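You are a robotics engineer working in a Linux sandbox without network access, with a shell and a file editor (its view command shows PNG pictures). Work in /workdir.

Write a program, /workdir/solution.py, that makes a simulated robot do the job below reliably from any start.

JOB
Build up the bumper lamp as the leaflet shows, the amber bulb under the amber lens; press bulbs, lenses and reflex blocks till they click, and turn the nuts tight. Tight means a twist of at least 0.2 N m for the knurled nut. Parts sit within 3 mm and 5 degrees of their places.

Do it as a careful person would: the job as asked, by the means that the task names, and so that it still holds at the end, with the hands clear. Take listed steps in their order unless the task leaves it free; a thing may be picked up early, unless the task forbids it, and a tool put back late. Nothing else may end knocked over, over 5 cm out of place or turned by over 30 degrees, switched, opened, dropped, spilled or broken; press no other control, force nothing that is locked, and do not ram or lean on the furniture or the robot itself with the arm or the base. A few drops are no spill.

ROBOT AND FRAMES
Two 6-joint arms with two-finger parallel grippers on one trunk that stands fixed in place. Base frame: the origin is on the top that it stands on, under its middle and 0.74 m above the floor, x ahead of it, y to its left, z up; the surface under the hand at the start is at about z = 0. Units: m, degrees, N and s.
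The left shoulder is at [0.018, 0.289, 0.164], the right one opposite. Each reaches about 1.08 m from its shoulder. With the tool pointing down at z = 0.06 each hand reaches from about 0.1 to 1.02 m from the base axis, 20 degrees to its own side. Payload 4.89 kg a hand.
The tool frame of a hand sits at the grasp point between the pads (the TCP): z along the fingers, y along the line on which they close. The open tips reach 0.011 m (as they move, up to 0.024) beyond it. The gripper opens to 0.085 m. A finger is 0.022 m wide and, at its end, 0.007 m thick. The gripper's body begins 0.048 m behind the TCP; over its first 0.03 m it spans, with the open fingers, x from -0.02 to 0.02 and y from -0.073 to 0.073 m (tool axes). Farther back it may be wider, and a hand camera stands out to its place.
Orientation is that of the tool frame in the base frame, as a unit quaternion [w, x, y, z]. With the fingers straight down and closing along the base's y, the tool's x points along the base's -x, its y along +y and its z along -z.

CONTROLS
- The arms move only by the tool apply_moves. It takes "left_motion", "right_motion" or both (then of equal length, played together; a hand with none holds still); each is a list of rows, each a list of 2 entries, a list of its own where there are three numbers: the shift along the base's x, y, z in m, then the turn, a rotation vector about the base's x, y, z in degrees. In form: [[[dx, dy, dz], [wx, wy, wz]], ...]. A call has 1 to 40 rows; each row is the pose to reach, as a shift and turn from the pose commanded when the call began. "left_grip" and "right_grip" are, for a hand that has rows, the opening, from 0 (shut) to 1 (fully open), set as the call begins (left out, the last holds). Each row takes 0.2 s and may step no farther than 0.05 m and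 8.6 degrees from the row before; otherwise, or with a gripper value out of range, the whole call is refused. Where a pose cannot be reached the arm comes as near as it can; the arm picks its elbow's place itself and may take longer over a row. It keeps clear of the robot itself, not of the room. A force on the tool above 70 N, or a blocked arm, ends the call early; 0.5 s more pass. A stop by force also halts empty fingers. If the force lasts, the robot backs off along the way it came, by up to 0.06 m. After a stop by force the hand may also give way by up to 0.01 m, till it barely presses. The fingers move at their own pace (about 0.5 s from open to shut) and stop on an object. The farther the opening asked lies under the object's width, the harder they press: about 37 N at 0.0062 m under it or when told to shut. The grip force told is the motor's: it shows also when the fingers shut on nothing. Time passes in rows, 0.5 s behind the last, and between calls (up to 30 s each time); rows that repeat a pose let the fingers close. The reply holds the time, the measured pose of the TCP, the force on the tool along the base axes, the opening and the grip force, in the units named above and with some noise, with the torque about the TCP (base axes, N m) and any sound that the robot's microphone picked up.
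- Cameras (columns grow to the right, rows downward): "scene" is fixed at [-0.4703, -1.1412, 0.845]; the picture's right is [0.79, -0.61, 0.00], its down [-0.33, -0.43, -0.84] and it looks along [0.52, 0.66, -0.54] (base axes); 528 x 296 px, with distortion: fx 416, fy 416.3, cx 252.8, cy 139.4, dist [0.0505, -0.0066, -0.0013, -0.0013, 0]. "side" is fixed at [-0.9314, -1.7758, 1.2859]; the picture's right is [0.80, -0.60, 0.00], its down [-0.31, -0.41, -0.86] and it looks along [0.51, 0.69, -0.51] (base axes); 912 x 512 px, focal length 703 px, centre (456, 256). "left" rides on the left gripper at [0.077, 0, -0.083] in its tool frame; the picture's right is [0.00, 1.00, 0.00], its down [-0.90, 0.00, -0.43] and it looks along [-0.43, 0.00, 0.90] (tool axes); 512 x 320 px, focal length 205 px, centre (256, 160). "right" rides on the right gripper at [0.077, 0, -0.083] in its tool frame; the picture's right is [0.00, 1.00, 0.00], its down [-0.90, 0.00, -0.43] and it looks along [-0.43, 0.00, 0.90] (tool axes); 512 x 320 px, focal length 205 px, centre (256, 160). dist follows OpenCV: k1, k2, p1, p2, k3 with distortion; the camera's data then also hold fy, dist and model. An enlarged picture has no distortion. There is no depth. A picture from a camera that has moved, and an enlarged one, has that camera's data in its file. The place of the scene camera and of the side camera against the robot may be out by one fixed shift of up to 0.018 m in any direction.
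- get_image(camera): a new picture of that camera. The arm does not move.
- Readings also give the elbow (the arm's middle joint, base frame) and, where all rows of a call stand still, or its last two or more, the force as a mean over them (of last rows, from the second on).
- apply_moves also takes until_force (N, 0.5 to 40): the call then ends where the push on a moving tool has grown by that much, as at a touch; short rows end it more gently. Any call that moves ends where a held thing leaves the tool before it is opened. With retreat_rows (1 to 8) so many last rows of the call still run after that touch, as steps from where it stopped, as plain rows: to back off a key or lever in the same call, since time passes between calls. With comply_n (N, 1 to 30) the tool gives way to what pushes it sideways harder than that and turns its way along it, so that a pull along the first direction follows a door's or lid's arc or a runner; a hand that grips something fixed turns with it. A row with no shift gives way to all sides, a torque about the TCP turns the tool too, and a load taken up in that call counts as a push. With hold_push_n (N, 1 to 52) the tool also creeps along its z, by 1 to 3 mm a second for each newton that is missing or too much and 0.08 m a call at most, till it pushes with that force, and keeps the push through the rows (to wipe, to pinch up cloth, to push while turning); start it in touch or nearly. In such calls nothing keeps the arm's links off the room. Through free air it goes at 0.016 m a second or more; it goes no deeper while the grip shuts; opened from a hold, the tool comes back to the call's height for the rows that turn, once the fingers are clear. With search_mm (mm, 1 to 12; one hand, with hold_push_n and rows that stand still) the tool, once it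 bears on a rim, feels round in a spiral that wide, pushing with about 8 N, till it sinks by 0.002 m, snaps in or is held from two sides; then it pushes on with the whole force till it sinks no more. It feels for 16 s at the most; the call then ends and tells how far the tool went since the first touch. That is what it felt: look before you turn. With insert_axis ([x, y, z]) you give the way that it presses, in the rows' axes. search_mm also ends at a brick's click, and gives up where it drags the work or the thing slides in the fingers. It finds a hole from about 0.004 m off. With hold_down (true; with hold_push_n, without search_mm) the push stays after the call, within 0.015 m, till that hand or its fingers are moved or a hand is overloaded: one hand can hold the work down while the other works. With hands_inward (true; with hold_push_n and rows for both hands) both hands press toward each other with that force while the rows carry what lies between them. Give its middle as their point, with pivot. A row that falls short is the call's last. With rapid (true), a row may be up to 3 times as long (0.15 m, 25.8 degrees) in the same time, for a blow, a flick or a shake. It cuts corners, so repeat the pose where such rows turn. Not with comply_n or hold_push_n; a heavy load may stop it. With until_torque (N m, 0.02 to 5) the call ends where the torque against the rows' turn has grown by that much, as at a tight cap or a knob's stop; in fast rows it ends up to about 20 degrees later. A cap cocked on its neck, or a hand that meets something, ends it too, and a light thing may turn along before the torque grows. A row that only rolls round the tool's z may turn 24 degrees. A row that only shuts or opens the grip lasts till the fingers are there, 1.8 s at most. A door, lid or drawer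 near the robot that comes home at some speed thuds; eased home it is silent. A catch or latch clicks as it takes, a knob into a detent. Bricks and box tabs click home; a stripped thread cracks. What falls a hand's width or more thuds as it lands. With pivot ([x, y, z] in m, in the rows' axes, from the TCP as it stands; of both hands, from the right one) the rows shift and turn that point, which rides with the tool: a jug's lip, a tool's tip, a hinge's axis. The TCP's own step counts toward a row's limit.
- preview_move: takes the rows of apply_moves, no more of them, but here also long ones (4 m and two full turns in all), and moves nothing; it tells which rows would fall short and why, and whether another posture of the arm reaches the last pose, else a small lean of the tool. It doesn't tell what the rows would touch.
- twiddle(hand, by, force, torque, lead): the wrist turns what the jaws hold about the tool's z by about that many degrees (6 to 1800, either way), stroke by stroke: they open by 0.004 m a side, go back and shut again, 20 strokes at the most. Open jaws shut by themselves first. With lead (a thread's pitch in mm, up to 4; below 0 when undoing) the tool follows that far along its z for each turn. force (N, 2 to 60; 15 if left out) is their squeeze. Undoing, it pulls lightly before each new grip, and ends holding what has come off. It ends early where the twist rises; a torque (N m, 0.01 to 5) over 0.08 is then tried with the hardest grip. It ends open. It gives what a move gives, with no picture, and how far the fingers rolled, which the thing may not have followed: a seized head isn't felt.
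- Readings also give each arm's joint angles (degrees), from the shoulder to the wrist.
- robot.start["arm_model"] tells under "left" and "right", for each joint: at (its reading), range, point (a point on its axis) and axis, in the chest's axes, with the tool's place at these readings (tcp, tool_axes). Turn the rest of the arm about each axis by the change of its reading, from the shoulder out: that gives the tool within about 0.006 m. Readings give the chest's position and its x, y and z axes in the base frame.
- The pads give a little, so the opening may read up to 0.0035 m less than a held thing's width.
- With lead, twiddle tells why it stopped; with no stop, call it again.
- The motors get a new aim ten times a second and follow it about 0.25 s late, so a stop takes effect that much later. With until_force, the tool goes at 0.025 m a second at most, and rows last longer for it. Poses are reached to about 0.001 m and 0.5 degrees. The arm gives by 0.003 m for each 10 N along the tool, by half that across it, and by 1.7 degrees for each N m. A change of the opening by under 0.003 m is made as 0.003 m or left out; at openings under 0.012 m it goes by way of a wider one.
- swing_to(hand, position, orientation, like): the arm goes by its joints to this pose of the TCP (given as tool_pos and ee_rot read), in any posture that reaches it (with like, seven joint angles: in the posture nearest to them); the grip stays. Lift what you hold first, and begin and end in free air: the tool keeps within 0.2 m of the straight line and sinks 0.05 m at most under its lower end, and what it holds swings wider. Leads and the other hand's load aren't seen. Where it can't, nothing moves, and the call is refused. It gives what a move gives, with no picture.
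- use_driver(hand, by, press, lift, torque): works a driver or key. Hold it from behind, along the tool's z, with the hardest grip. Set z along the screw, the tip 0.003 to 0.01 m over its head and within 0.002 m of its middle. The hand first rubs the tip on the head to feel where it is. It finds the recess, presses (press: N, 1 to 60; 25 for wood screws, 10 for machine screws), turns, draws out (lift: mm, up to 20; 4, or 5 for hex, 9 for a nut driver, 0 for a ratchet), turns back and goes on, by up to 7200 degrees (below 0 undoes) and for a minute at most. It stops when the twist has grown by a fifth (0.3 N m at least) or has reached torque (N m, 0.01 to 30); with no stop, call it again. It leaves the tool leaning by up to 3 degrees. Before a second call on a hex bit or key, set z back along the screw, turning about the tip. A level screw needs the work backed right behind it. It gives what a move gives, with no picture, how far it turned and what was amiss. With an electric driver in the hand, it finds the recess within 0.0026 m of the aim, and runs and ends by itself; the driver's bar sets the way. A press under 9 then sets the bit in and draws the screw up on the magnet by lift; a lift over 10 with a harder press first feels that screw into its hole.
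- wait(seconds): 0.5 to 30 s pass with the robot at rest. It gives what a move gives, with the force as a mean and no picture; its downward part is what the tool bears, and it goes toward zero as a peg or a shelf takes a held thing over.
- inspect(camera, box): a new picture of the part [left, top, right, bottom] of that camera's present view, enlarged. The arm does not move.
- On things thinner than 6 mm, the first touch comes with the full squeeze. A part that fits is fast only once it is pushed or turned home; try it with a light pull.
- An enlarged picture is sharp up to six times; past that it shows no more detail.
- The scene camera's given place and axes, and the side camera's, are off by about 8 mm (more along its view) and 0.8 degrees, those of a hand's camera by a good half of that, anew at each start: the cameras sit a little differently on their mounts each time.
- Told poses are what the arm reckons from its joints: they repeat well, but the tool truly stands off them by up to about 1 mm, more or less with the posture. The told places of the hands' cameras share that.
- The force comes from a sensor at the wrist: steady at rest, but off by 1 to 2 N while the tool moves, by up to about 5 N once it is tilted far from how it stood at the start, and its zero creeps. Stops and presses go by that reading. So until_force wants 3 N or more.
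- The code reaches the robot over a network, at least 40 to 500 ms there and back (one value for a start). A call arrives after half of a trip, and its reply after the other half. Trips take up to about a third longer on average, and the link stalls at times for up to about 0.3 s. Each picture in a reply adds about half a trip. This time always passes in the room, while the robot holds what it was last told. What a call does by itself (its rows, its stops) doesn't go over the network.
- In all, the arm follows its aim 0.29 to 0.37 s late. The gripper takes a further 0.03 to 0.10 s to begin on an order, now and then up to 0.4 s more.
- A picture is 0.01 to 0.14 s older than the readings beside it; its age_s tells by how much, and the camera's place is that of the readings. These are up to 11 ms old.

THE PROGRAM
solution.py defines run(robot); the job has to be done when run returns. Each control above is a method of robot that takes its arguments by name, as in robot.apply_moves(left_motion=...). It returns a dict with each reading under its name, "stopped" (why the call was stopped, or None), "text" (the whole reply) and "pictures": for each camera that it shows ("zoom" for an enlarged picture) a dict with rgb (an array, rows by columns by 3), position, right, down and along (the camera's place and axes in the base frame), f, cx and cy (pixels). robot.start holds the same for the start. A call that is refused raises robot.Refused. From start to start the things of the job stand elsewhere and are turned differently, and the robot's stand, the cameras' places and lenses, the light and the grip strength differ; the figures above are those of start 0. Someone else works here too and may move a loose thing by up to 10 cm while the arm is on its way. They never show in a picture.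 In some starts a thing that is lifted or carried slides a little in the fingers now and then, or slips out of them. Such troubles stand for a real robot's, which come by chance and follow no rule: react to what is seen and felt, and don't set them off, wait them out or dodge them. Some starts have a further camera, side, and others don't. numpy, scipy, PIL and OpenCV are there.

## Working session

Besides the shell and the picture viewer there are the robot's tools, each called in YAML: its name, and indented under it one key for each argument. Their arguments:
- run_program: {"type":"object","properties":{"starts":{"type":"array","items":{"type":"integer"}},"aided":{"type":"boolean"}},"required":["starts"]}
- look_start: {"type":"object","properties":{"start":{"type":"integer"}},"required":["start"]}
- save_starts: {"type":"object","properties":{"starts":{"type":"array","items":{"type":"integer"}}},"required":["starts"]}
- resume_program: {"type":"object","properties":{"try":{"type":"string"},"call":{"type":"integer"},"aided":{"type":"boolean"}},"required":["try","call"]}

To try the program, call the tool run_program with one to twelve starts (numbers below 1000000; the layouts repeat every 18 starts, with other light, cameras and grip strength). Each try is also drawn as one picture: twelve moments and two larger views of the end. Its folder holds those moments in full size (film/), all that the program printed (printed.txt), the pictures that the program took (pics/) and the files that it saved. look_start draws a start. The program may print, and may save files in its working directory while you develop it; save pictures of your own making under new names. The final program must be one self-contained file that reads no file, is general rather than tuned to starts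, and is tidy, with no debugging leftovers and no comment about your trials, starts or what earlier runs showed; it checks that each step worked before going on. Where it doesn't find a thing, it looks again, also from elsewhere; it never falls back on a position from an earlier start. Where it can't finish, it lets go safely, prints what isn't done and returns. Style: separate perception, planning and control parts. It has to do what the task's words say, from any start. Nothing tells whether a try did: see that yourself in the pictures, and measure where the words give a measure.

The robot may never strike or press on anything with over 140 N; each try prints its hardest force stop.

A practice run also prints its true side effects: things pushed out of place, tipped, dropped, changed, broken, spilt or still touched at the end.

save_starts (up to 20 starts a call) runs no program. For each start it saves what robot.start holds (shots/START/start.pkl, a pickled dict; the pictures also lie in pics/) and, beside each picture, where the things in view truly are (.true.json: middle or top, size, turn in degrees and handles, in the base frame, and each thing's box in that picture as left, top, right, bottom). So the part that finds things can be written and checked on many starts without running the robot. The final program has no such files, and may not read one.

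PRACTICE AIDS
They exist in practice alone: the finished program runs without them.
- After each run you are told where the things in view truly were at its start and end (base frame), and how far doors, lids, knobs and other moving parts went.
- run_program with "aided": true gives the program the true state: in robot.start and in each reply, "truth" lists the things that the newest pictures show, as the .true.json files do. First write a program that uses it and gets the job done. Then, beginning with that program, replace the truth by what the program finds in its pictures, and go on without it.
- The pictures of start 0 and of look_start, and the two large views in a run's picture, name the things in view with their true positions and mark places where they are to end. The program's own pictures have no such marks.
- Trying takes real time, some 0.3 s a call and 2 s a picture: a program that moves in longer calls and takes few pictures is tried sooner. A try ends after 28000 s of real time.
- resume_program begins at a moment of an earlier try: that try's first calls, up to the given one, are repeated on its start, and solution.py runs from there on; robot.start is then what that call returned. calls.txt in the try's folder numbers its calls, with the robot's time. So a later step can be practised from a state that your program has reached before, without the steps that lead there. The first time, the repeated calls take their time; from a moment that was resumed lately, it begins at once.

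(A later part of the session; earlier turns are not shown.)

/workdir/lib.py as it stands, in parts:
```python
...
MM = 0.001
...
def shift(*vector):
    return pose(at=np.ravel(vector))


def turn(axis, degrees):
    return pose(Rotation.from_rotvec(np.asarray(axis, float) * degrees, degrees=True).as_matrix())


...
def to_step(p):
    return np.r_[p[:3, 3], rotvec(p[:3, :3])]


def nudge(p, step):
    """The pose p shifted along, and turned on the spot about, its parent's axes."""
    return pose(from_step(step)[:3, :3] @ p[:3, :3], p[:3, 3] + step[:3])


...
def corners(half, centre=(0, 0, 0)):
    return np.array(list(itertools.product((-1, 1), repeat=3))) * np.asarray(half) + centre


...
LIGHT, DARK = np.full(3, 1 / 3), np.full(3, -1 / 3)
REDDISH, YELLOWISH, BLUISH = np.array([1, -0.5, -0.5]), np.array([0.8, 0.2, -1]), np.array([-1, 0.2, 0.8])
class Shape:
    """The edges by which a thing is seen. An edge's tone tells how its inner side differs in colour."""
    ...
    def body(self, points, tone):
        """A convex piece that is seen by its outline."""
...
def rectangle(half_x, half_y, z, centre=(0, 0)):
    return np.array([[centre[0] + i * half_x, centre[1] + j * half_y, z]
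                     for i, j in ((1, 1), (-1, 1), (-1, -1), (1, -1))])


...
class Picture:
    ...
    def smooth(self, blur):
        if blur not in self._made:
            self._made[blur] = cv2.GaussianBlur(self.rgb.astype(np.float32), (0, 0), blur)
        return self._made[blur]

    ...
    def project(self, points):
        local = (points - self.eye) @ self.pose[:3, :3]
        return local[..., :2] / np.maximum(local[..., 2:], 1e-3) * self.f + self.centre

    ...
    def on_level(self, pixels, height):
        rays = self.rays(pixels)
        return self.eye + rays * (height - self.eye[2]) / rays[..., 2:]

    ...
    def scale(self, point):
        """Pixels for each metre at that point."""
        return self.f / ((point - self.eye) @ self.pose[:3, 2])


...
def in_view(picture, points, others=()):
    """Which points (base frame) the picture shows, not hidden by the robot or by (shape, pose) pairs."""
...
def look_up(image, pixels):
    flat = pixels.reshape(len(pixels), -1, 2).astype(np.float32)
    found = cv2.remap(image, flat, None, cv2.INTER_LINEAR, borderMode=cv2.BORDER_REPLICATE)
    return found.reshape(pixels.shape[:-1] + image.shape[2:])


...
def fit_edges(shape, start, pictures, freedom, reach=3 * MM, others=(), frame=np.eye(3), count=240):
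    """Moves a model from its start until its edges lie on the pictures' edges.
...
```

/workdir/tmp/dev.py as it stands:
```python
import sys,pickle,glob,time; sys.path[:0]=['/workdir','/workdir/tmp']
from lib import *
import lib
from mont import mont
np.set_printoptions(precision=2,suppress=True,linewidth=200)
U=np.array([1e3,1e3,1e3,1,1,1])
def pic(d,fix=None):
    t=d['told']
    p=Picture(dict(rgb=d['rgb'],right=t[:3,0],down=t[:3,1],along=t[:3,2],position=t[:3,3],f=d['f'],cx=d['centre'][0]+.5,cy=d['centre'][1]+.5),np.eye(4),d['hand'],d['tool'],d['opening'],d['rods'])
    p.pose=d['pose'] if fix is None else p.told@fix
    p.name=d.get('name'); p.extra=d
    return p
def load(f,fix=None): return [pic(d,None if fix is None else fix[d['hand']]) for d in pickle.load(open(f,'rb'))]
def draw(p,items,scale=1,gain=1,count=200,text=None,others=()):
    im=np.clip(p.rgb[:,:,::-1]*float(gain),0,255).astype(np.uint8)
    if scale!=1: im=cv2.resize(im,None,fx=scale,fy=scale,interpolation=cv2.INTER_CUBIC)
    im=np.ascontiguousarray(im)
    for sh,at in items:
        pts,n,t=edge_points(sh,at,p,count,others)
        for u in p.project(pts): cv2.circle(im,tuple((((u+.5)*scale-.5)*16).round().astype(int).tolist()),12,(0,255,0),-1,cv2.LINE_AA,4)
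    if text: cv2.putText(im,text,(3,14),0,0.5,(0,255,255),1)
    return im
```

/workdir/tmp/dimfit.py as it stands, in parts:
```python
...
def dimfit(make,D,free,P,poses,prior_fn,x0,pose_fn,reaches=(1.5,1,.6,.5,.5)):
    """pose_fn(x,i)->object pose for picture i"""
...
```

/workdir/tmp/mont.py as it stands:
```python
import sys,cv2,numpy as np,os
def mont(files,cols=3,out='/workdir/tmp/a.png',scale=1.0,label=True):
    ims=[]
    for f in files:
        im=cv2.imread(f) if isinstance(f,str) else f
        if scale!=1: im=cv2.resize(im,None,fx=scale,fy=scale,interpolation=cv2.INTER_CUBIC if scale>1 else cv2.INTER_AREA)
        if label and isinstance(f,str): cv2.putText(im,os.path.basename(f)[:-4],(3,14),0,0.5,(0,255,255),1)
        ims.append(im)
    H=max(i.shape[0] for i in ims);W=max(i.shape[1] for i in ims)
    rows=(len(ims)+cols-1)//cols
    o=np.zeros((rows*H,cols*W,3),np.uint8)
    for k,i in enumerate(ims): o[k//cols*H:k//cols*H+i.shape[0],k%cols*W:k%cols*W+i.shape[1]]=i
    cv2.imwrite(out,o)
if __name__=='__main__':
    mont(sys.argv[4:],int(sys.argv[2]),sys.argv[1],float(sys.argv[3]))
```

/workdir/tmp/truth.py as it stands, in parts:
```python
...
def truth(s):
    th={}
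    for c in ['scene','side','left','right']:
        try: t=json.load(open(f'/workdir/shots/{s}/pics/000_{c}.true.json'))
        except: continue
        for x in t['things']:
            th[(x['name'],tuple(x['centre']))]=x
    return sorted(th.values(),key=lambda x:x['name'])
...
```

run_program:
  starts: [4,6,7,8,9,10,11,15,16,31,50]
  aided: true

```text
start 4: the program ran to its end; ended at 37 s after 23 calls; force stops 0; side effects: none; picture: runs/011_start4/film.png
truly, at the start (base frame, m): chrome reflector middle [0.335, 0.663, 0.01], turned -67.0 degrees; chrome reflector middle [0.237, 0.58, 0.01], turned -91.0 degrees; chrome reflector middle [0.19, 0.468, 0.01], turned -87.0 degrees; lamp bezel middle [0.362, 0.199, 0.017], turned 100.0 degrees; amber bulb middle [0.384, 0.525, 0.01], turned -68.0 degrees; clear bulb middle [0.102, 0.535, 0.01], turned -162.0 degrees; clear bulb middle [0.431, 0.427, 0.01], turned 50.0 degrees; amber lamp lens middle [0.296, -0.316, 0.022], turned 129.0 degrees; red lamp lens middle [0.297, -0.204, 0.022], turned 121.0 degrees; white lamp lens middle [0.056, -0.161, 0.022], turned 115.0 degrees; red reflex block middle [0.395, -0.334, 0.013], turned 75.0 degrees; red reflex block middle [0.117, -0.064, 0.013], turned 175.0 degrees; knurled nut middle [0.261, -0.081, 0.008], turned 61.0 degrees; knurled nut middle [0.556, -0.093, 0.008], turned -79.0 degrees; bulb stand middle [0.315, 0.47, 0.008], turned -90.0 degrees; leaflet middle [0.592, 0.225, 0.133], turned -89.0 degrees
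truly, at the end (base frame, m): chrome reflector middle [0.335, 0.663, 0.01], turned -67.0 degrees; chrome reflector middle [0.237, 0.58, 0.01], turned -91.0 degrees; chrome reflector middle [0.19, 0.468, 0.01], turned -87.0 degrees; lamp bezel middle [0.362, 0.199, 0.017], turned 100.0 degrees; amber bulb middle [0.384, 0.525, 0.01], turned -68.0 degrees; clear bulb middle [0.102, 0.535, 0.01], turned -162.0 degrees; clear bulb middle [0.431, 0.427, 0.01], turned 50.0 degrees; amber lamp lens middle [0.296, -0.316, 0.022], turned 129.0 degrees; red lamp lens middle [0.297, -0.204, 0.022], turned 121.0 degrees; white lamp lens middle [0.056, -0.161, 0.022], turned 115.0 degrees; red reflex block middle [0.395, -0.334, 0.013], turned 75.0 degrees; red reflex block middle [0.117, -0.064, 0.013], turned 175.0 degrees; knurled nut middle [0.261, -0.081, 0.008], turned 61.0 degrees; knurled nut middle [0.556, -0.093, 0.008], turned -79.0 degrees

start 6: the program ran to its end; ended at 39 s after 23 calls; force stops 0; side effects: none; picture: runs/011_start6/film.png
truly, at the start (base frame, m): chrome reflector middle [0.154, 0.624, 0.01], turned 19.0 degrees; chrome reflector middle [0.152, 0.524, 0.01], turned 163.0 degrees; chrome reflector middle [0.274, 0.641, 0.01], turned -60.0 degrees; lamp bezel middle [0.373, 0.102, 0.018], turned -80.0 degrees; amber bulb middle [0.209, 0.367, 0.01], turned 80.0 degrees; clear bulb middle [0.37, 0.325, 0.01], turned -134.0 degrees; clear bulb middle [0.435, 0.314, 0.01], turned 127.0 degrees; amber lamp lens middle [0.318, -0.338, 0.022], turned 68.0 degrees; red lamp lens middle [0.051, -0.126, 0.022], turned -114.0 degrees; white lamp lens middle [0.371, -0.124, 0.022], turned 177.0 degrees; red reflex block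 middle [0.107, 0.011, 0.013], turned 103.0 degrees; red reflex block middle [0.145, -0.135, 0.013], turned 155.0 degrees; knurled nut middle [0.469, -0.226, 0.008], turned 81.0 degrees; knurled nut middle [0.283, -0.217, 0.008], turned 19.0 degrees; leaflet middle [0.591, 0.047, 0.133], turned -91.0 degrees; spray can middle [0.665, 0.71, 0.1], turned -96.0 degrees
truly, at the end (base frame, m): chrome reflector middle [0.154, 0.624, 0.01], turned 19.0 degrees; chrome reflector middle [0.152, 0.524, 0.01], turned 163.0 degrees; chrome reflector middle [0.274, 0.641, 0.01], turned -60.0 degrees; lamp bezel middle [0.373, 0.102, 0.018], turned -80.0 degrees; amber bulb middle [0.209, 0.367, 0.01], turned 80.0 degrees; clear bulb middle [0.37, 0.325, 0.01], turned -134.0 degrees; clear bulb middle [0.435, 0.314, 0.01], turned 127.0 degrees; amber lamp lens middle [0.318, -0.338, 0.022], turned 68.0 degrees; red lamp lens middle [0.051, -0.126, 0.022], turned -114.0 degrees; white lamp lens middle [0.371, -0.124, 0.022], turned 177.0 degrees; red reflex block middle [0.107, 0.011, 0.013], turned 103.0 degrees; red reflex block middle [0.145, -0.135, 0.013], turned 155.0 degrees; knurled nut middle [0.469, -0.226, 0.008], turned 81.0 degrees; knurled nut middle [0.283, -0.217, 0.008], turned 19.0 degrees

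start 7: the program ran to its end; ended at 37 s after 23 calls; force stops 0; side effects: none; picture: runs/011_start7/film.png
truly, at the start (base frame, m): chrome reflector middle [0.32, 0.318, 0.01], turned -122.0 degrees; chrome reflector middle [0.042, 0.234, 0.01], turned -33.0 degrees; chrome reflector middle [0.139, 0.239, 0.01], turned 89.0 degrees; lamp bezel middle [0.417, -0.09, 0.015], turned 92.0 degrees; amber bulb middle [0.328, 0.114, 0.01], turned 34.0 degrees; clear bulb middle [0.242, 0.208, 0.01], turned -111.0 degrees; clear bulb middle [0.383, 0.23, 0.012], turned 139.0 degrees; amber lamp lens middle [0.231, -0.498, 0.022], turned 9.0 degrees; red lamp lens middle [0.372, -0.313, 0.022], turned 97.0 degrees; white lamp lens middle [0.021, -0.267, 0.022], turned 8.0 degrees; red reflex block middle [0.263, -0.317, 0.013], turned -108.0 degrees; red reflex block middle [0.317, -0.585, 0.013], turned -170.0 degrees; knurled nut middle [0.444, -0.491, 0.008], turned -43.0 degrees; knurled nut middle [0.264, -0.39, 0.008], turned -52.0 degrees; leaflet middle [0.575, -0.047, 0.133], turned -93.0 degrees; parts box middle [0.645, -0.57, 0.05], turned -86.0 degrees
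truly, at the end (base frame, m): chrome reflector middle [0.32, 0.318, 0.01], turned -122.0 degrees; chrome reflector middle [0.042, 0.234, 0.01], turned -33.0 degrees; chrome reflector middle [0.139, 0.239, 0.01], turned 89.0 degrees; lamp bezel middle [0.417, -0.09, 0.015], turned 92.0 degrees; amber bulb middle [0.328, 0.114, 0.01], turned 34.0 degrees; clear bulb middle [0.242, 0.208, 0.01], turned -111.0 degrees; clear bulb middle [0.383, 0.23, 0.012], turned 139.0 degrees; amber lamp lens middle [0.231, -0.498, 0.022], turned 9.0 degrees; red lamp lens middle [0.372, -0.313, 0.022], turned 97.0 degrees; white lamp lens middle [0.021, -0.267, 0.022], turned 8.0 degrees; red reflex block middle [0.263, -0.317, 0.013], turned -108.0 degrees; red reflex block middle [0.317, -0.585, 0.013], turned -170.0 degrees; knurled nut middle [0.444, -0.491, 0.008], turned -43.0 degrees; knurled nut middle [0.264, -0.39, 0.008], turned -52.0 degrees

start 8: the program ran to its end; ended at 37 s after 23 calls; force stops 0; side effects: none; picture: runs/011_start8/film.png
truly, at the start (base frame, m): chrome reflector middle [0.081, 0.181, 0.01], turned -131.0 degrees; chrome reflector middle [0.436, 0.284, 0.01], turned -176.0 degrees; chrome reflector middle [0.326, 0.155, 0.01], turned 70.0 degrees; lamp bezel middle [0.31, -0.072, 0.018], turned -91.0 degrees; amber bulb middle [0.108, 0.292, 0.01], turned 91.0 degrees; clear bulb middle [0.094, -0.02, 0.01], turned -2.0 degrees; clear bulb middle [0.163, 0.344, 0.01], turned -140.0 degrees; amber lamp lens middle [0.285, -0.406, 0.022], turned -69.0 degrees; red lamp lens middle [0.243, -0.546, 0.022], turned 13.0 degrees; white lamp lens middle [0.323, -0.296, 0.022], turned 167.0 degrees; red reflex block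 middle [0.154, -0.358, 0.013], turned -89.0 degrees; red reflex block middle [0.186, -0.42, 0.013], turned 114.0 degrees; knurled nut middle [0.021, -0.273, 0.008], turned 71.0 degrees; knurled nut middle [0.11, -0.57, 0.008], turned -156.0 degrees; leaflet middle [0.486, -0.053, 0.133], turned -88.0 degrees; bezel rest middle [0.31, -0.072, 0.006], turned -91.0 degrees
truly, at the end (base frame, m): chrome reflector middle [0.081, 0.181, 0.01], turned -131.0 degrees; chrome reflector middle [0.436, 0.284, 0.01], turned -176.0 degrees; chrome reflector middle [0.326, 0.155, 0.01], turned 70.0 degrees; lamp bezel middle [0.31, -0.072, 0.018], turned -91.0 degrees; amber bulb middle [0.108, 0.292, 0.01], turned 91.0 degrees; clear bulb middle [0.094, -0.02, 0.01], turned -2.0 degrees; clear bulb middle [0.163, 0.344, 0.01], turned -140.0 degrees; amber lamp lens middle [0.285, -0.406, 0.022], turned -69.0 degrees; red lamp lens middle [0.243, -0.546, 0.022], turned 13.0 degrees; white lamp lens middle [0.323, -0.296, 0.022], turned 167.0 degrees; red reflex block middle [0.154, -0.358, 0.013], turned -89.0 degrees; red reflex block middle [0.186, -0.42, 0.013], turned 114.0 degrees; knurled nut middle [0.021, -0.273, 0.008], turned 71.0 degrees; knurled nut middle [0.11, -0.57, 0.008], turned -156.0 degrees

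start 9: the program ran to its end; ended at 31 s after 23 calls; force stops 0; side effects: none; picture: runs/011_start9/film.png
truly, at the start (base frame, m): chrome reflector middle [0.162, 0.023, 0.01], turned 171.0 degrees; chrome reflector middle [0.074, -0.124, 0.01], turned 104.0 degrees; chrome reflector middle [0.455, 0.182, 0.01], turned 127.0 degrees; lamp bezel middle [0.354, -0.248, 0.018], turned -89.0 degrees; amber bulb middle [0.252, 0.003, 0.01], turned -32.0 degrees; clear bulb middle [0.384, 0.234, 0.01], turned -162.0 degrees; clear bulb middle [0.437, -0.156, 0.01], turned -32.0 degrees; amber lamp lens middle [0.075, -0.629, 0.022], turned 104.0 degrees; red lamp lens middle [0.502, -0.701, 0.022], turned -31.0 degrees; white lamp lens middle [0.277, -0.534, 0.022], turned -30.0 degrees; red reflex block middle [0.159, -0.573, 0.013], turned -81.0 degrees; red reflex block middle [0.474, -0.496, 0.013], turned 172.0 degrees; knurled nut middle [0.486, -0.563, 0.008], turned -132.0 degrees; knurled nut middle [0.284, -0.614, 0.008], turned -168.0 degrees; leaflet middle [0.593, -0.244, 0.133], turned -92.0 degrees; bulb stand middle [0.315, 0.07, 0.008], turned -90.0 degrees
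truly, at the end (base frame, m): chrome reflector middle [0.162, 0.023, 0.01], turned 171.0 degrees; chrome reflector middle [0.074, -0.124, 0.01], turned 104.0 degrees; chrome reflector middle [0.455, 0.182, 0.01], turned 127.0 degrees; lamp bezel middle [0.354, -0.248, 0.018], turned -89.0 degrees; amber bulb middle [0.252, 0.003, 0.01], turned -32.0 degrees; clear bulb middle [0.384, 0.234, 0.01], turned -162.0 degrees; clear bulb middle [0.437, -0.156, 0.01], turned -32.0 degrees; amber lamp lens middle [0.075, -0.629, 0.022], turned 104.0 degrees; red lamp lens middle [0.502, -0.701, 0.022], turned -31.0 degrees; white lamp lens middle [0.277, -0.534, 0.022], turned -30.0 degrees; red reflex block middle [0.159, -0.573, 0.013], turned -81.0 degrees; red reflex block middle [0.474, -0.496, 0.013], turned 172.0 degrees; knurled nut middle [0.486, -0.563, 0.008], turned -132.0 degrees; knurled nut middle [0.284, -0.614, 0.008], turned -168.0 degrees

start 10: the program ran to its end; ended at 39 s after 23 calls; force stops 0; side effects: none; picture: runs/011_start10/film.png
truly, at the start (base frame, m): chrome reflector middle [0.173, 0.36, 0.01], turned 83.0 degrees; chrome reflector middle [0.418, 0.077, 0.01], turned -37.0 degrees; chrome reflector middle [0.205, 0.104, 0.01], turned 152.0 degrees; lamp bezel middle [0.428, -0.166, 0.012], turned -94.0 degrees; amber bulb middle [0.061, 0.163, 0.01], turned 178.0 degrees; clear bulb middle [0.142, 0.011, 0.01], turned 48.0 degrees; clear bulb middle [0.398, 0.224, 0.01], turned 142.0 degrees; amber lamp lens middle [0.28, -0.418, 0.022], turned -107.0 degrees; red lamp lens middle [0.104, -0.217, 0.022], turned 110.0 degrees; white lamp lens middle [0.4, -0.528, 0.022], turned 34.0 degrees; red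 reflex block middle [0.154, -0.534, 0.013], turned -90.0 degrees; red reflex block middle [0.288, -0.545, 0.013], turned 0.0 degrees; knurled nut middle [0.516, -0.469, 0.008], turned 31.0 degrees; knurled nut middle [0.223, -0.603, 0.008], turned -97.0 degrees; leaflet middle [0.604, -0.055, 0.133], turned -91.0 degrees; parts box middle [0.645, -0.67, 0.05], turned -86.0 degrees
truly, at the end (base frame, m): chrome reflector middle [0.173, 0.36, 0.01], turned 83.0 degrees; chrome reflector middle [0.418, 0.077, 0.01], turned -37.0 degrees; chrome reflector middle [0.205, 0.104, 0.01], turned 152.0 degrees; lamp bezel middle [0.428, -0.166, 0.012], turned -94.0 degrees; amber bulb middle [0.061, 0.163, 0.01], turned 178.0 degrees; clear bulb middle [0.142, 0.011, 0.01], turned 48.0 degrees; clear bulb middle [0.398, 0.224, 0.01], turned 142.0 degrees; amber lamp lens middle [0.28, -0.418, 0.022], turned -107.0 degrees; red lamp lens middle [0.104, -0.217, 0.022], turned 110.0 degrees; white lamp lens middle [0.4, -0.528, 0.022], turned 34.0 degrees; red reflex block middle [0.154, -0.534, 0.013], turned -90.0 degrees; red reflex block middle [0.288, -0.545, 0.013], turned 0.0 degrees; knurled nut middle [0.516, -0.469, 0.008], turned 31.0 degrees; knurled nut middle [0.223, -0.603, 0.008], turned -97.0 degrees

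start 11: the program ran to its end; ended at 38 s after 23 calls; force stops 0; side effects: none; picture: runs/011_start11/film.png
truly, at the start (base frame, m): chrome reflector middle [0.356, 0.137, 0.01], turned -55.0 degrees; chrome reflector middle [0.196, 0.266, 0.01], turned 69.0 degrees; chrome reflector middle [0.194, 0.151, 0.01], turned -113.0 degrees; lamp bezel middle [0.336, -0.113, 0.018], turned -88.0 degrees; amber bulb middle [0.12, 0.18, 0.01], turned -141.0 degrees; clear bulb middle [0.406, 0.341, 0.01], turned -58.0 degrees; clear bulb middle [0.447, 0.249, 0.01], turned -149.0 degrees; amber lamp lens middle [0.105, -0.545, 0.022], turned -164.0 degrees; red lamp lens middle [0.342, -0.436, 0.022], turned -114.0 degrees; white lamp lens middle [0.334, -0.612, 0.022], turned -2.0 degrees; red reflex block middle [0.228, -0.446, 0.013], turned 96.0 degrees; red reflex block middle [0.062, -0.236, 0.013], turned 135.0 degrees; knurled nut middle [0.431, -0.428, 0.008], turned 24.0 degrees; knurled nut middle [0.075, -0.608, 0.008], turned -11.0 degrees; leaflet middle [0.541, -0.14, 0.133], turned -96.0 degrees; bezel rest middle [0.336, -0.113, 0.006], turned -88.0 degrees
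truly, at the end (base frame, m): chrome reflector middle [0.356, 0.137, 0.01], turned -55.0 degrees; chrome reflector middle [0.196, 0.266, 0.01], turned 69.0 degrees; chrome reflector middle [0.194, 0.151, 0.01], turned -113.0 degrees; lamp bezel middle [0.336, -0.113, 0.018], turned -88.0 degrees; amber bulb middle [0.12, 0.18, 0.01], turned -141.0 degrees; clear bulb middle [0.406, 0.341, 0.01], turned -58.0 degrees; clear bulb middle [0.447, 0.249, 0.01], turned -149.0 degrees; amber lamp lens middle [0.105, -0.545, 0.022], turned -164.0 degrees; red lamp lens middle [0.342, -0.436, 0.022], turned -114.0 degrees; white lamp lens middle [0.334, -0.612, 0.022], turned -2.0 degrees; red reflex block middle [0.228, -0.446, 0.013], turned 96.0 degrees; red reflex block middle [0.062, -0.236, 0.013], turned 135.0 degrees; knurled nut middle [0.431, -0.428, 0.008], turned 24.0 degrees; knurled nut middle [0.075, -0.608, 0.008], turned -11.0 degrees

start 15: the program ran to its end; ended at 35 s after 23 calls; force stops 0; side effects: none; picture: runs/011_start15/film.png
truly, at the start (base frame, m): chrome reflector middle [0.103, -0.061, 0.01], turned -131.0 degrees; chrome reflector middle [0.152, -0.229, 0.01], turned -114.0 degrees; chrome reflector middle [0.175, 0.085, 0.01], turned -147.0 degrees; lamp bezel middle [0.349, -0.209, 0.018], turned -90.0 degrees; amber bulb middle [0.38, 0.002, 0.01], turned 127.0 degrees; clear bulb middle [0.223, 0.23, 0.01], turned 68.0 degrees; clear bulb middle [0.372, 0.232, 0.01], turned 28.0 degrees; amber lamp lens middle [0.465, -0.632, 0.022], turned 94.0 degrees; red lamp lens middle [0.199, -0.532, 0.022], turned -134.0 degrees; white lamp lens middle [0.254, -0.762, 0.022], turned -134.0 degrees; red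 reflex block middle [0.387, -0.542, 0.013], turned -102.0 degrees; red reflex block middle [0.101, -0.704, 0.013], turned -70.0 degrees; knurled nut middle [0.298, -0.662, 0.008], turned -114.0 degrees; knurled nut middle [0.094, -0.639, 0.008], turned 108.0 degrees; leaflet middle [0.569, -0.209, 0.133], turned -79.0 degrees; spray can middle [0.665, 0.31, 0.1], turned -96.0 degrees
truly, at the end (base frame, m): chrome reflector middle [0.103, -0.061, 0.01], turned -131.0 degrees; chrome reflector middle [0.152, -0.229, 0.01], turned -114.0 degrees; chrome reflector middle [0.175, 0.085, 0.01], turned -147.0 degrees; lamp bezel middle [0.349, -0.209, 0.018], turned -90.0 degrees; amber bulb middle [0.38, 0.002, 0.01], turned 127.0 degrees; clear bulb middle [0.223, 0.23, 0.01], turned 68.0 degrees; clear bulb middle [0.372, 0.232, 0.01], turned 28.0 degrees; amber lamp lens middle [0.465, -0.632, 0.022], turned 94.0 degrees; red lamp lens middle [0.199, -0.532, 0.022], turned -134.0 degrees; white lamp lens middle [0.254, -0.762, 0.022], turned -134.0 degrees; red reflex block middle [0.387, -0.542, 0.013], turned -102.0 degrees; red reflex block middle [0.101, -0.704, 0.013], turned -70.0 degrees; knurled nut middle [0.298, -0.662, 0.008], turned -114.0 degrees; knurled nut middle [0.094, -0.639, 0.008], turned 108.0 degrees

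start 16: the program ran to its end; ended at 46 s after 23 calls; force stops 0; side effects: none; picture: runs/011_start16/film.png
truly, at the start (base frame, m): chrome reflector middle [0.258, 0.351, 0.01], turned 95.0 degrees; chrome reflector middle [0.408, 0.391, 0.01], turned -137.0 degrees; chrome reflector middle [0.069, 0.253, 0.01], turned -90.0 degrees; lamp bezel middle [0.357, 0.015, 0.018], turned 75.0 degrees; amber bulb middle [0.138, 0.204, 0.01], turned -27.0 degrees; clear bulb middle [0.146, 0.058, 0.01], turned 107.0 degrees; clear bulb middle [0.326, 0.296, 0.012], turned -34.0 degrees; amber lamp lens middle [0.353, -0.453, 0.022], turned 2.0 degrees; red lamp lens middle [0.374, -0.286, 0.022], turned 172.0 degrees; white lamp lens middle [0.01, -0.168, 0.022], turned -30.0 degrees; red reflex block middle [0.097, -0.202, 0.013], turned 69.0 degrees; red reflex block middle [0.174, -0.221, 0.013], turned -60.0 degrees; knurled nut middle [0.14, -0.02, 0.008], turned 32.0 degrees; knurled nut middle [0.322, -0.2, 0.008], turned 33.0 degrees; spray can middle [0.665, 0.61, 0.1], turned -96.0 degrees; leaflet middle [0.591, 0.011, 0.133], turned -82.0 degrees
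truly, at the end (base frame, m): chrome reflector middle [0.258, 0.351, 0.01], turned 95.0 degrees; chrome reflector middle [0.408, 0.391, 0.01], turned -137.0 degrees; chrome reflector middle [0.069, 0.253, 0.01], turned -90.0 degrees; lamp bezel middle [0.357, 0.015, 0.018], turned 75.0 degrees; amber bulb middle [0.138, 0.204, 0.01], turned -27.0 degrees; clear bulb middle [0.146, 0.058, 0.01], turned 107.0 degrees; clear bulb middle [0.326, 0.296, 0.012], turned -34.0 degrees; amber lamp lens middle [0.353, -0.453, 0.022], turned 2.0 degrees; red lamp lens middle [0.374, -0.286, 0.022], turned 172.0 degrees; white lamp lens middle [0.01, -0.168, 0.022], turned -30.0 degrees; red reflex block middle [0.097, -0.202, 0.013], turned 69.0 degrees; red reflex block middle [0.174, -0.221, 0.013], turned -60.0 degrees; knurled nut middle [0.14, -0.02, 0.008], turned 32.0 degrees; knurled nut middle [0.322, -0.2, 0.008], turned 33.0 degrees

start 31: the program ran to its end; ended at 39 s after 23 calls; force stops 0; side effects: none; picture: runs/011_start31/film.png
truly, at the start (base frame, m): chrome reflector middle [0.404, 0.259, 0.01], turned 7.0 degrees; chrome reflector middle [0.116, 0.3, 0.01], turned 79.0 degrees; chrome reflector middle [0.128, -0.049, 0.01], turned 8.0 degrees; lamp bezel middle [0.394, -0.044, 0.015], turned -86.0 degrees; amber bulb middle [0.38, 0.378, 0.01], turned -4.0 degrees; clear bulb middle [0.164, 0.181, 0.01], turned -20.0 degrees; clear bulb middle [0.118, 0.029, 0.01], turned -41.0 degrees; amber lamp lens middle [0.352, -0.486, 0.022], turned 96.0 degrees; red lamp lens middle [0.21, -0.504, 0.022], turned -41.0 degrees; white lamp lens middle [0.283, -0.36, 0.022], turned 127.0 degrees; red reflex block middle [0.093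, -0.132, 0.013], turned -51.0 degrees; red reflex block middle [0.34, -0.27, 0.013], turned -115.0 degrees; knurled nut middle [0.33, -0.636, 0.008], turned 50.0 degrees; knurled nut middle [0.462, -0.516, 0.008], turned -26.0 degrees; leaflet middle [0.59, -0.071, 0.133], turned -89.0 degrees; bezel rest middle [0.37, -0.1, 0.006], turned -90.0 degrees
truly, at the end (base frame, m): chrome reflector middle [0.404, 0.259, 0.01], turned 7.0 degrees; chrome reflector middle [0.116, 0.3, 0.01], turned 79.0 degrees; chrome reflector middle [0.128, -0.049, 0.01], turned 8.0 degrees; lamp bezel middle [0.394, -0.044, 0.015], turned -86.0 degrees; amber bulb middle [0.38, 0.378, 0.01], turned -4.0 degrees; clear bulb middle [0.164, 0.181, 0.01], turned -20.0 degrees; clear bulb middle [0.118, 0.029, 0.01], turned -41.0 degrees; amber lamp lens middle [0.352, -0.486, 0.022], turned 96.0 degrees; red lamp lens middle [0.21, -0.504, 0.022], turned -41.0 degrees; white lamp lens middle [0.283, -0.36, 0.022], turned 127.0 degrees; red reflex block middle [0.093, -0.132, 0.013], turned -51.0 degrees; red reflex block middle [0.34, -0.27, 0.013], turned -115.0 degrees; knurled nut middle [0.33, -0.636, 0.008], turned 50.0 degrees; knurled nut middle [0.462, -0.516, 0.008], turned -26.0 degrees

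start 50: the program ran to its end; ended at 30 s after 23 calls; force stops 0; side effects: none; picture: runs/011_start50/film.png
truly, at the start (base frame, m): chrome reflector middle [0.22, 0.29, 0.01], turned -57.0 degrees; chrome reflector middle [0.251, 0.411, 0.01], turned 56.0 degrees; chrome reflector middle [0.387, 0.335, 0.01], turned 151.0 degrees; lamp bezel middle [0.323, -0.108, 0.017], turned 94.0 degrees; amber bulb middle [0.346, 0.248, 0.01], turned 114.0 degrees; clear bulb middle [0.113, 0.147, 0.01], turned 168.0 degrees; clear bulb middle [0.399, 0.129, 0.01], turned -114.0 degrees; amber lamp lens middle [0.162, -0.534, 0.022], turned 150.0 degrees; red lamp lens middle [0.31, -0.332, 0.022], turned -60.0 degrees; white lamp lens middle [0.293, -0.497, 0.022], turned -92.0 degrees; red reflex block middle [0.226, -0.344, 0.013], turned -63.0 degrees; red reflex block middle [0.033, -0.299, 0.013], turned -111.0 degrees; knurled nut middle [0.291, -0.407, 0.008], turned -52.0 degrees; knurled nut middle [0.43, -0.47, 0.008], turned -45.0 degrees; leaflet middle [0.548, -0.076, 0.133], turned -88.0 degrees; bezel rest middle [0.37, -0.05, 0.006], turned -90.0 degrees
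truly, at the end (base frame, m): chrome reflector middle [0.22, 0.29, 0.01], turned -57.0 degrees; chrome reflector middle [0.251, 0.411, 0.01], turned 56.0 degrees; chrome reflector middle [0.387, 0.335, 0.01], turned 151.0 degrees; lamp bezel middle [0.323, -0.108, 0.017], turned 94.0 degrees; amber bulb middle [0.346, 0.248, 0.01], turned 114.0 degrees; clear bulb middle [0.113, 0.147, 0.01], turned 168.0 degrees; clear bulb middle [0.399, 0.129, 0.01], turned -114.0 degrees; amber lamp lens middle [0.162, -0.534, 0.022], turned 150.0 degrees; red lamp lens middle [0.31, -0.332, 0.022], turned -60.0 degrees; white lamp lens middle [0.293, -0.497, 0.022], turned -92.0 degrees; red reflex block middle [0.226, -0.344, 0.013], turned -63.0 degrees; red reflex block middle [0.033, -0.299, 0.013], turned -111.0 degrees; knurled nut middle [0.291, -0.407, 0.008], turned -52.0 degrees; knurled nut middle [0.43, -0.47, 0.008], turned -45.0 degrees
```

```bash
cd /workdir/tmp; python3 -c "
from dev import *
ims=[]
for f in sorted(glob.glob('/workdir/runs/01[01]_start*/survey.pkl')):
    P=load(f)
    xs=np.arange(-.1,.72,.003); ys=np.arange(1.05,-1.05,-.003)
    G=np.stack(np.broadcast_arrays(xs[::-1,None],ys[None,:],0.01),-1); pts=G.reshape(-1,3)
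    best=np.full(len(pts),9.); col=np.zeros((len(pts),3))
    for p in P:
        v=in_view(p,pts); d=np.linalg.norm(pts-p.eye,axis=1); m=v&(d<best)
        c=look_up(p.rgb,p.project(G)).reshape(-1,3); col[m]=c[m]; best[m]=d[m]
    im=np.ascontiguousarray(col.reshape(G.shape).astype(np.uint8)[:,:,::-1]); cv2.putText(im,f.split('/')[3],(3,14),0,.5,(0,255,255)); ims.append(im)
mont(ims,3,scale=0.95)
"
```

```text
(no output)
```

View /workdir/tmp/a.png

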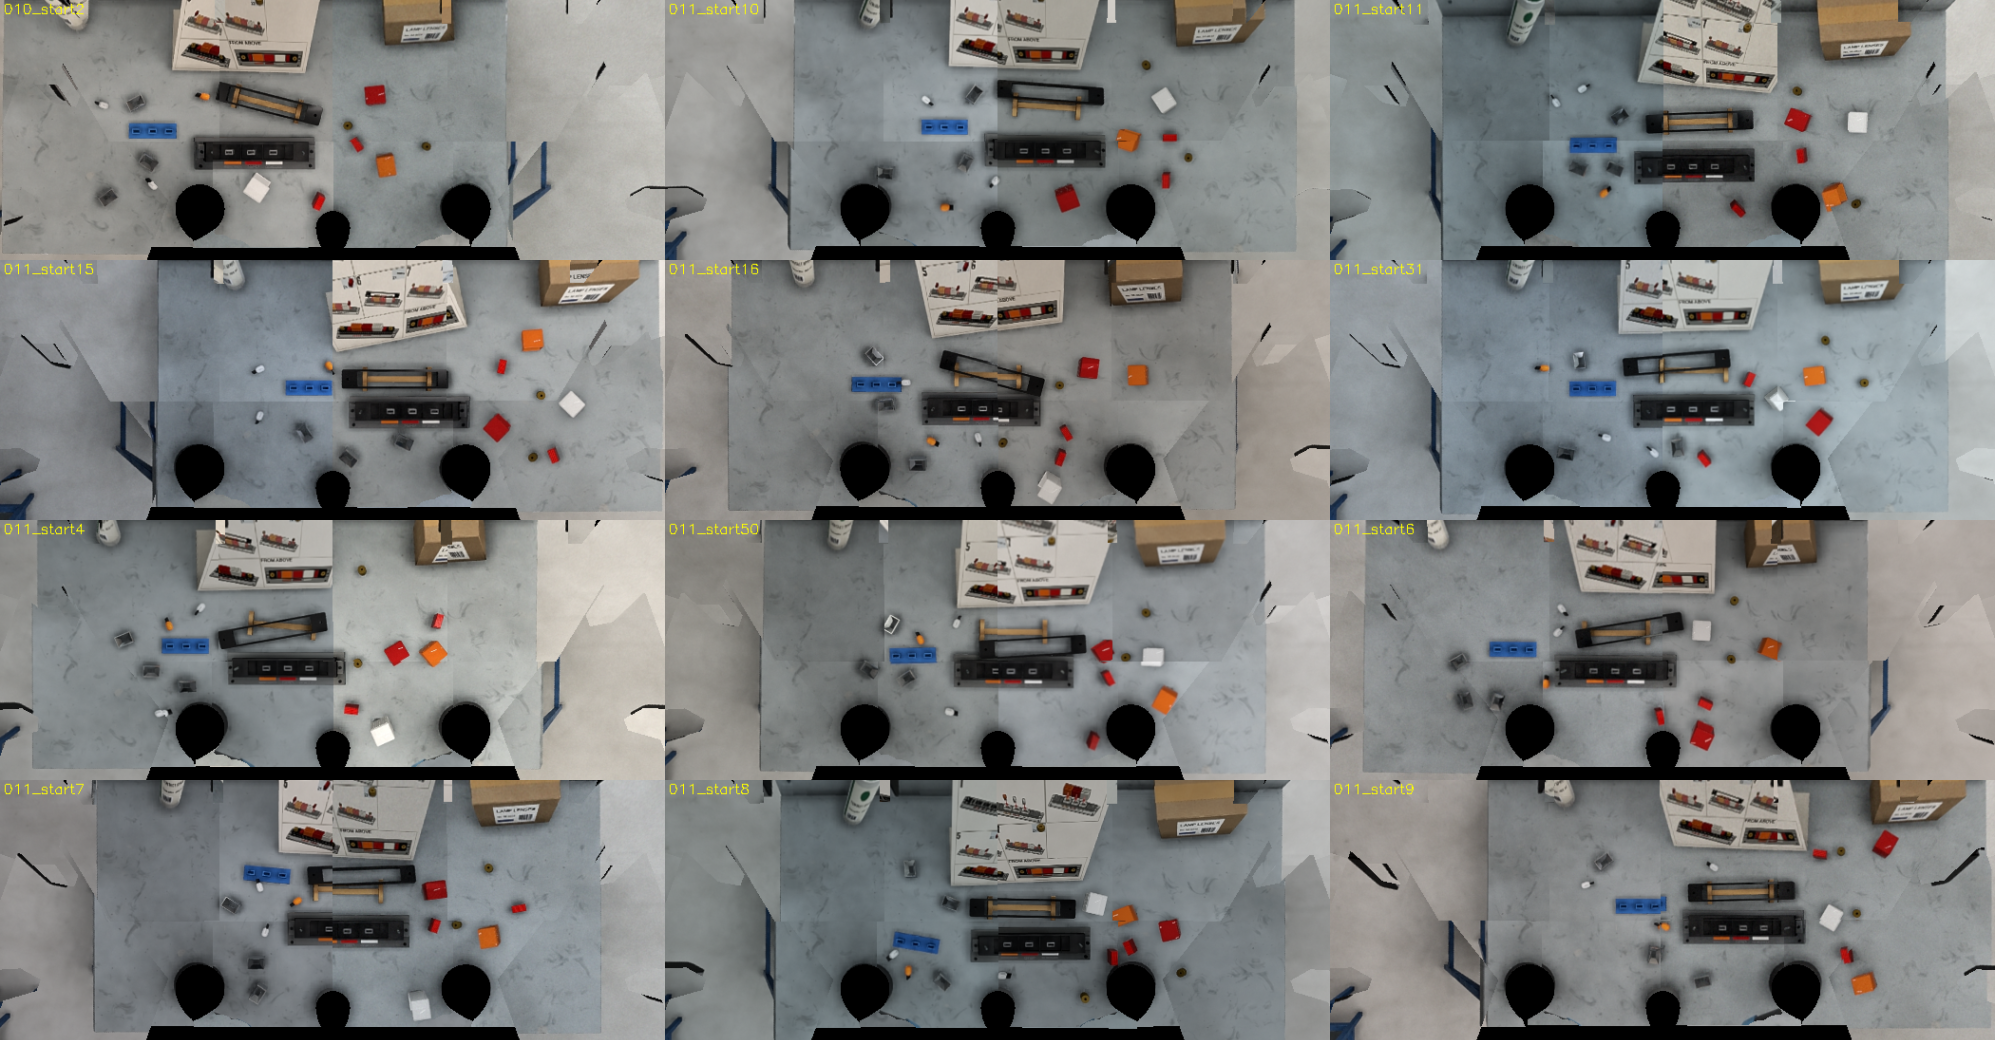

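```bash
cd /workdir/tmp; cat > propfit.py <<'E'
from dimfit import *
fix=pickle.load(open('fix1.pkl','rb'))
A=load('/workdir/runs/009_start1/close.pkl',fix)
def rest(D):
    d={k:v*MM for k,v in D.items()}; s=Shape()
    s.body(corners([d['x'],d['w'],d['h']/2],[0,0,d['h']/2]),YELLOWISH)
    for e in(-1,1): s.body(corners([d['b'],d['y'],d['z']/2],[e*d['x'],0,d['z']/2]),YELLOWISH)
    return s
def go(make,D,free,P,S,freedom,reach=6):
    n=len(S); s=make(D)
    S=[fit_edges(s,a,ps,freedom,reach=reach*MM).pose for a,ps in zip(S,P)]
    gi=[g for g,ps in enumerate(P) for p in ps]; P=sum(P,[])
    def pose_fn(x,i): return nudge(nudge(S[gi[i]],x[6*gi[i]:6*gi[i]+6]/U),np.r_[x[6*n+3*i:6*n+3*i+3]*MM,0,0,0])
    def prior(x): return np.r_[x[:6*n]/np.tile(np.array(freedom)*U,n),x[6*n:]/.3]
    D2,x=dimfit(make,D,free,P,None,prior,np.zeros(6*n+3*len(P)),pose_fn,(reach,reach,reach/2,2,1))
    for g in range(n): a=nudge(S[g],x[6*g:6*g+6]/U); print(to_step(a)*U)
    return [draw(p,[(make(D2),pose_fn(x,i))],count=300) for i,p in enumerate(P)]
D=dict(x=101,w=6,h=6,b=6,y=37.5,z=12)
ims=go(rest,D,list(D),[[A[i] for i in(0,1,2,3,5,6,7,60)]],[shift(.37,.15,0)@turn(Z,90)],[.001,.001,.0002,.1,.1,.3])[:4]
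def leaflet(D):
    d={k:v*MM for k,v in D.items()}
    return Shape().body(np.r_[rectangle(d['x'],d['y'],0),rectangle(d['x'],0.0005,d['z'],(0,d['r']))],LIGHT)
for run in('010_start2','011_start8','011_start4','011_start15'):
    P=load('/workdir/runs/%s/survey.pkl'%run); T=pickle.load(open('/workdir/runs/%s/truth.pkl'%run,'rb'))
    t=[x for x in T if x['name']=='leaflet'][0]; a=shift(*t['centre'][:2],0)@turn(Z,t['yaw'])
    ims+=[draw(p,[(leaflet(dict(x=210,y=96.5,z=265,r=r)),a) for r in (0,60)],count=150) for p in (P[1],P[7])]
mont(ims,4,scale=.95)
E
python3 propfit.py | tail -2
```

```text
1 median 0.15 {'x': 101.02, 'w': 8.9, 'h': 1.88, 'b': 6.76, 'y': 37.8, 'z': 10.73}
[371.72 151.12   0.25  -0.01   0.04  89.96]
```

View /workdir/tmp/a.png

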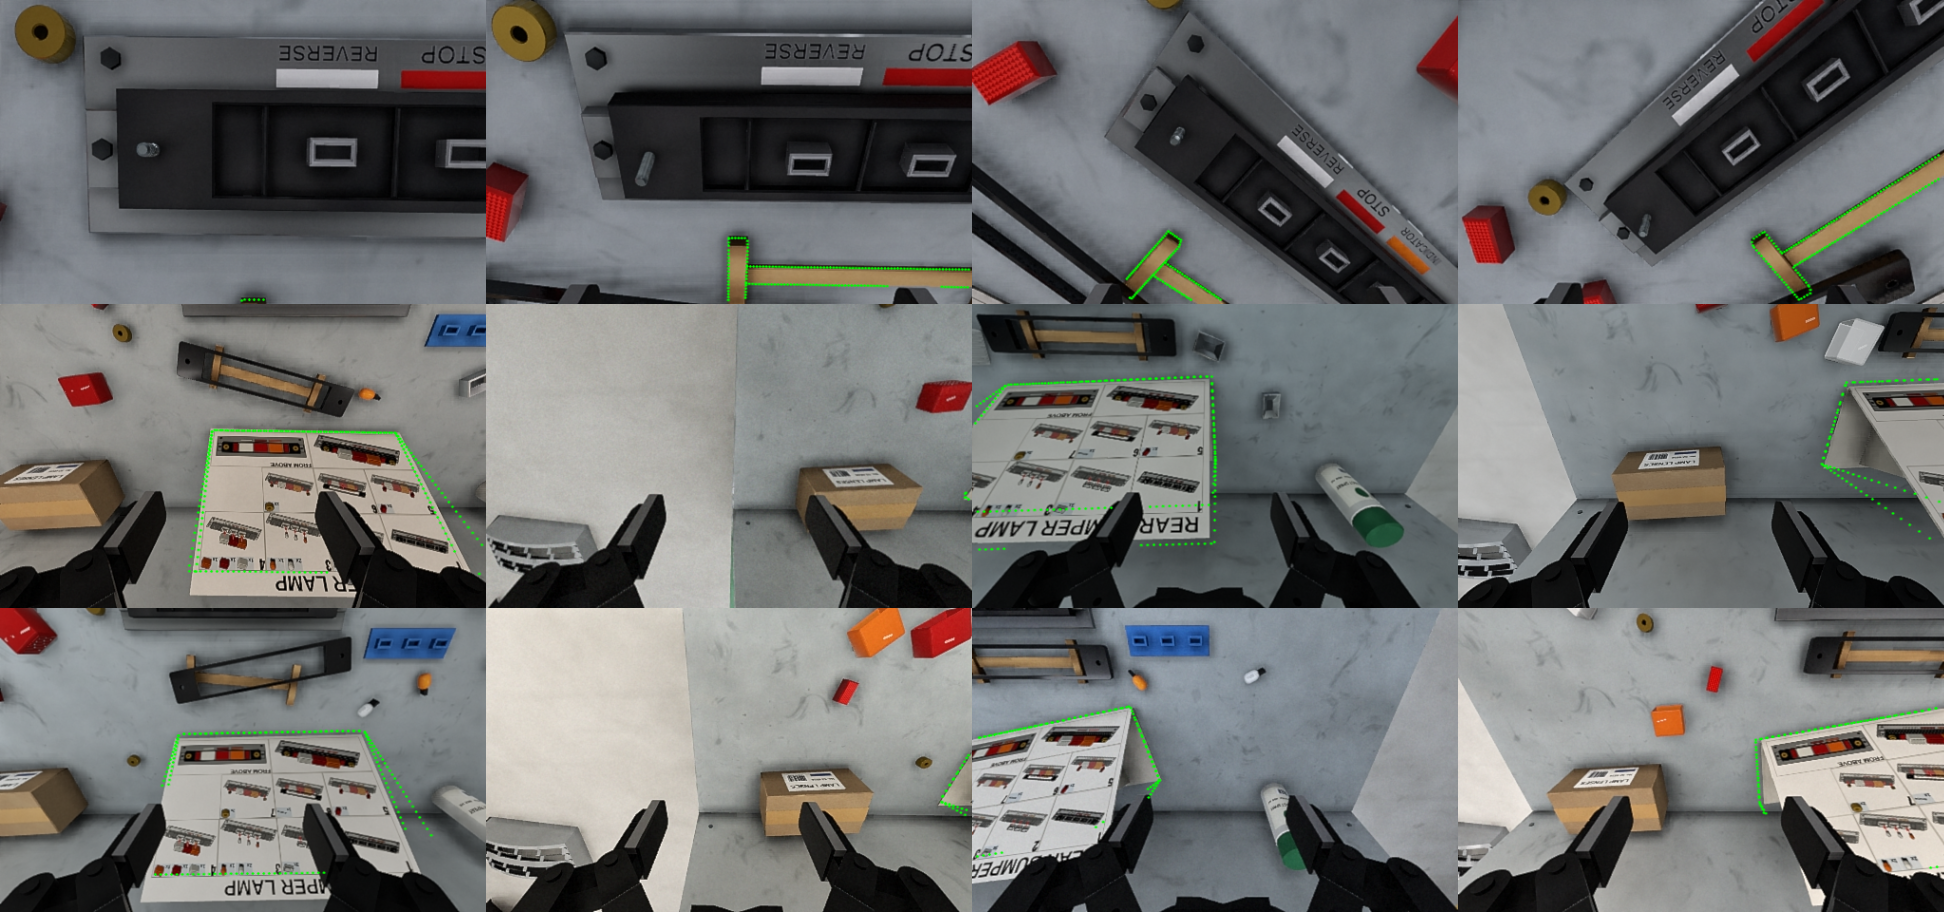

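```bash
cd /workdir/tmp; cat > cstat.py <<'E'
from dev import *
from collections import defaultdict
def free_pixels(p):
    g=np.stack(np.meshgrid(np.arange(2,512,4),np.arange(2,320,4)),-1); pts=p.on_level(g,0).reshape(-1,3)
    m=in_view(p,pts)&(np.abs(pts[:,1])<.6)&(pts[:,0]>0)&(pts[:,0]<.6)
    return g.reshape(-1,2)[m]
S=defaultdict(list)
for f in sorted(glob.glob('/workdir/runs/01[01]_start*/survey.pkl')):
    P=load(f); T=pickle.load(open(f.replace('survey','truth'),'rb'))
    for p in P:
        g=free_pixels(p)
        if len(g)<300: continue
        log=np.log(p.smooth(0.7)+2); v=log[g[:,1],g[:,0]]
        B=lambda g:(lambda u,v:np.stack([u*0+1,u,v,u*u,u*v,v*v],-1))(g[...,0]/256-1,g[...,1]/256-.6)
        res=v-np.median(v,0)
        for w in(.2,.12,.08):
            k=np.abs(res).max(1)<w; A=B(g[k]); c=np.linalg.solve(A.T@A+np.diag([0,1,1,3,3,3]),A.T@v[k]); res=v-B(g)@c
        ratio=np.exp(log-B(np.stack(np.meshgrid(np.arange(512),np.arange(320)),-1))@c).astype(np.float32)
        hsv=cv2.cvtColor(ratio,cv2.COLOR_RGB2HSV); hsv[...,0]=(hsv[...,0]+30)%360-30
        for t in T:
            c=np.array(t['centre'])
            if not in_view(p,c[None])[0] or np.abs(c[1])>.6 or np.linalg.norm(c-p.eye)>.62: continue
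            u=p.project(c); r=max(2,int(min(t['size'][:2])*.4*p.scale(c))); u=u.round().astype(int)
            w=hsv[max(0,u[1]-r):u[1]+r+1,max(0,u[0]-r):u[0]+r+1].reshape(-1,3)
            if t['name'] in('knurled nut','bezel rest','amber bulb'): w=w[w[:,1]>.35]
            if len(w): S[t['name']].append(np.r_[np.median(w,0),np.percentile(w[:,2],[15,85])])
for k,v in S.items(): print('%-18s'%k,len(v),' | '.join(str(np.percentile(np.array(v)[:,i],[2,50,98])) for i in range(5)))
E
python3 cstat.py
```

```text
lamp bezel         56 [ 25.53  31.43 176.42] | [0.01 0.08 0.23] | [0.62 0.72 0.86] | [0.28 0.55 0.74] | [0.77 1.03 1.19]
amber bulb         39 [21.96 26.48 29.8 ] | [0.67 0.79 0.82] | [0.64 1.37 1.54] | [0.17 1.01 1.38] | [1.06 1.53 1.64]
amber lamp lens    36 [20.58 22.75 24.11] | [0.85 0.87 0.9 ] | [1.19 1.37 1.52] | [0.81 1.34 1.5 ] | [1.26 1.39 1.54]
red lamp lens      42 [-0.18  0.13  0.4 ] | [0.85 0.88 0.89] | [0.94 1.07 1.25] | [0.67 0.99 1.14] | [1.   1.1  1.27]
white lamp lens    33 [11.9  17.48 21.37] | [0.03 0.05 0.07] | [1.39 1.5  1.65] | [1.06 1.41 1.54] | [1.41 1.52 1.66]
red reflex block   61 [0.05 0.85 1.62] | [0.63 0.87 0.94] | [0.55 1.19 1.34] | [0.39 0.82 1.19] | [0.75 1.26 1.38]
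knurled nut        65 [38.48 39.98 41.35] | [0.66 0.72 0.77] | [0.47 0.58 0.82] | [0.34 0.44 0.55] | [0.52 0.63 0.86]
bezel rest         56 [30.05 30.93 31.79] | [0.46 0.49 0.52] | [0.82 1.07 1.18] | [0.28 0.87 1.04] | [0.9  1.13 1.24]
bulb stand         55 [214.6  215.26 215.97] | [0.68 0.7  0.72] | [0.87 0.94 1.02] | [0.59 0.76 0.87] | [0.96 1.03 1.1 ]
leaflet            27 [24.14 26.16 27.45] | [0.08 0.11 0.13] | [1.07 1.36 1.57] | [0.15 0.78 0.94] | [1.35 1.53 1.72]
chrome reflector   84 [ 19.47 196.   235.8 ] | [0.02 0.03 0.06] | [0.31 0.48 0.77] | [0.18 0.36 0.5 ] | [0.46 0.69 1.35]
clear bulb         82 [ -3.87  15.21 199.48] | [0.01 0.03 0.06] | [0.63 1.33 1.54] | [0.14 0.96 1.38] | [1.05 1.45 1.6 ]
parts box          6 [29.62 30.24 30.6 ] | [0.4  0.41 0.42] | [1.06 1.11 1.14] | [0.73 0.95 1.01] | [1.17 1.24 1.26]
spray can          13 [29.25 32.31 34.44] | [0.12 0.13 0.14] | [1.11 1.32 1.55] | [0.43 0.8  1.23] | [1.3  1.56 1.66]
```

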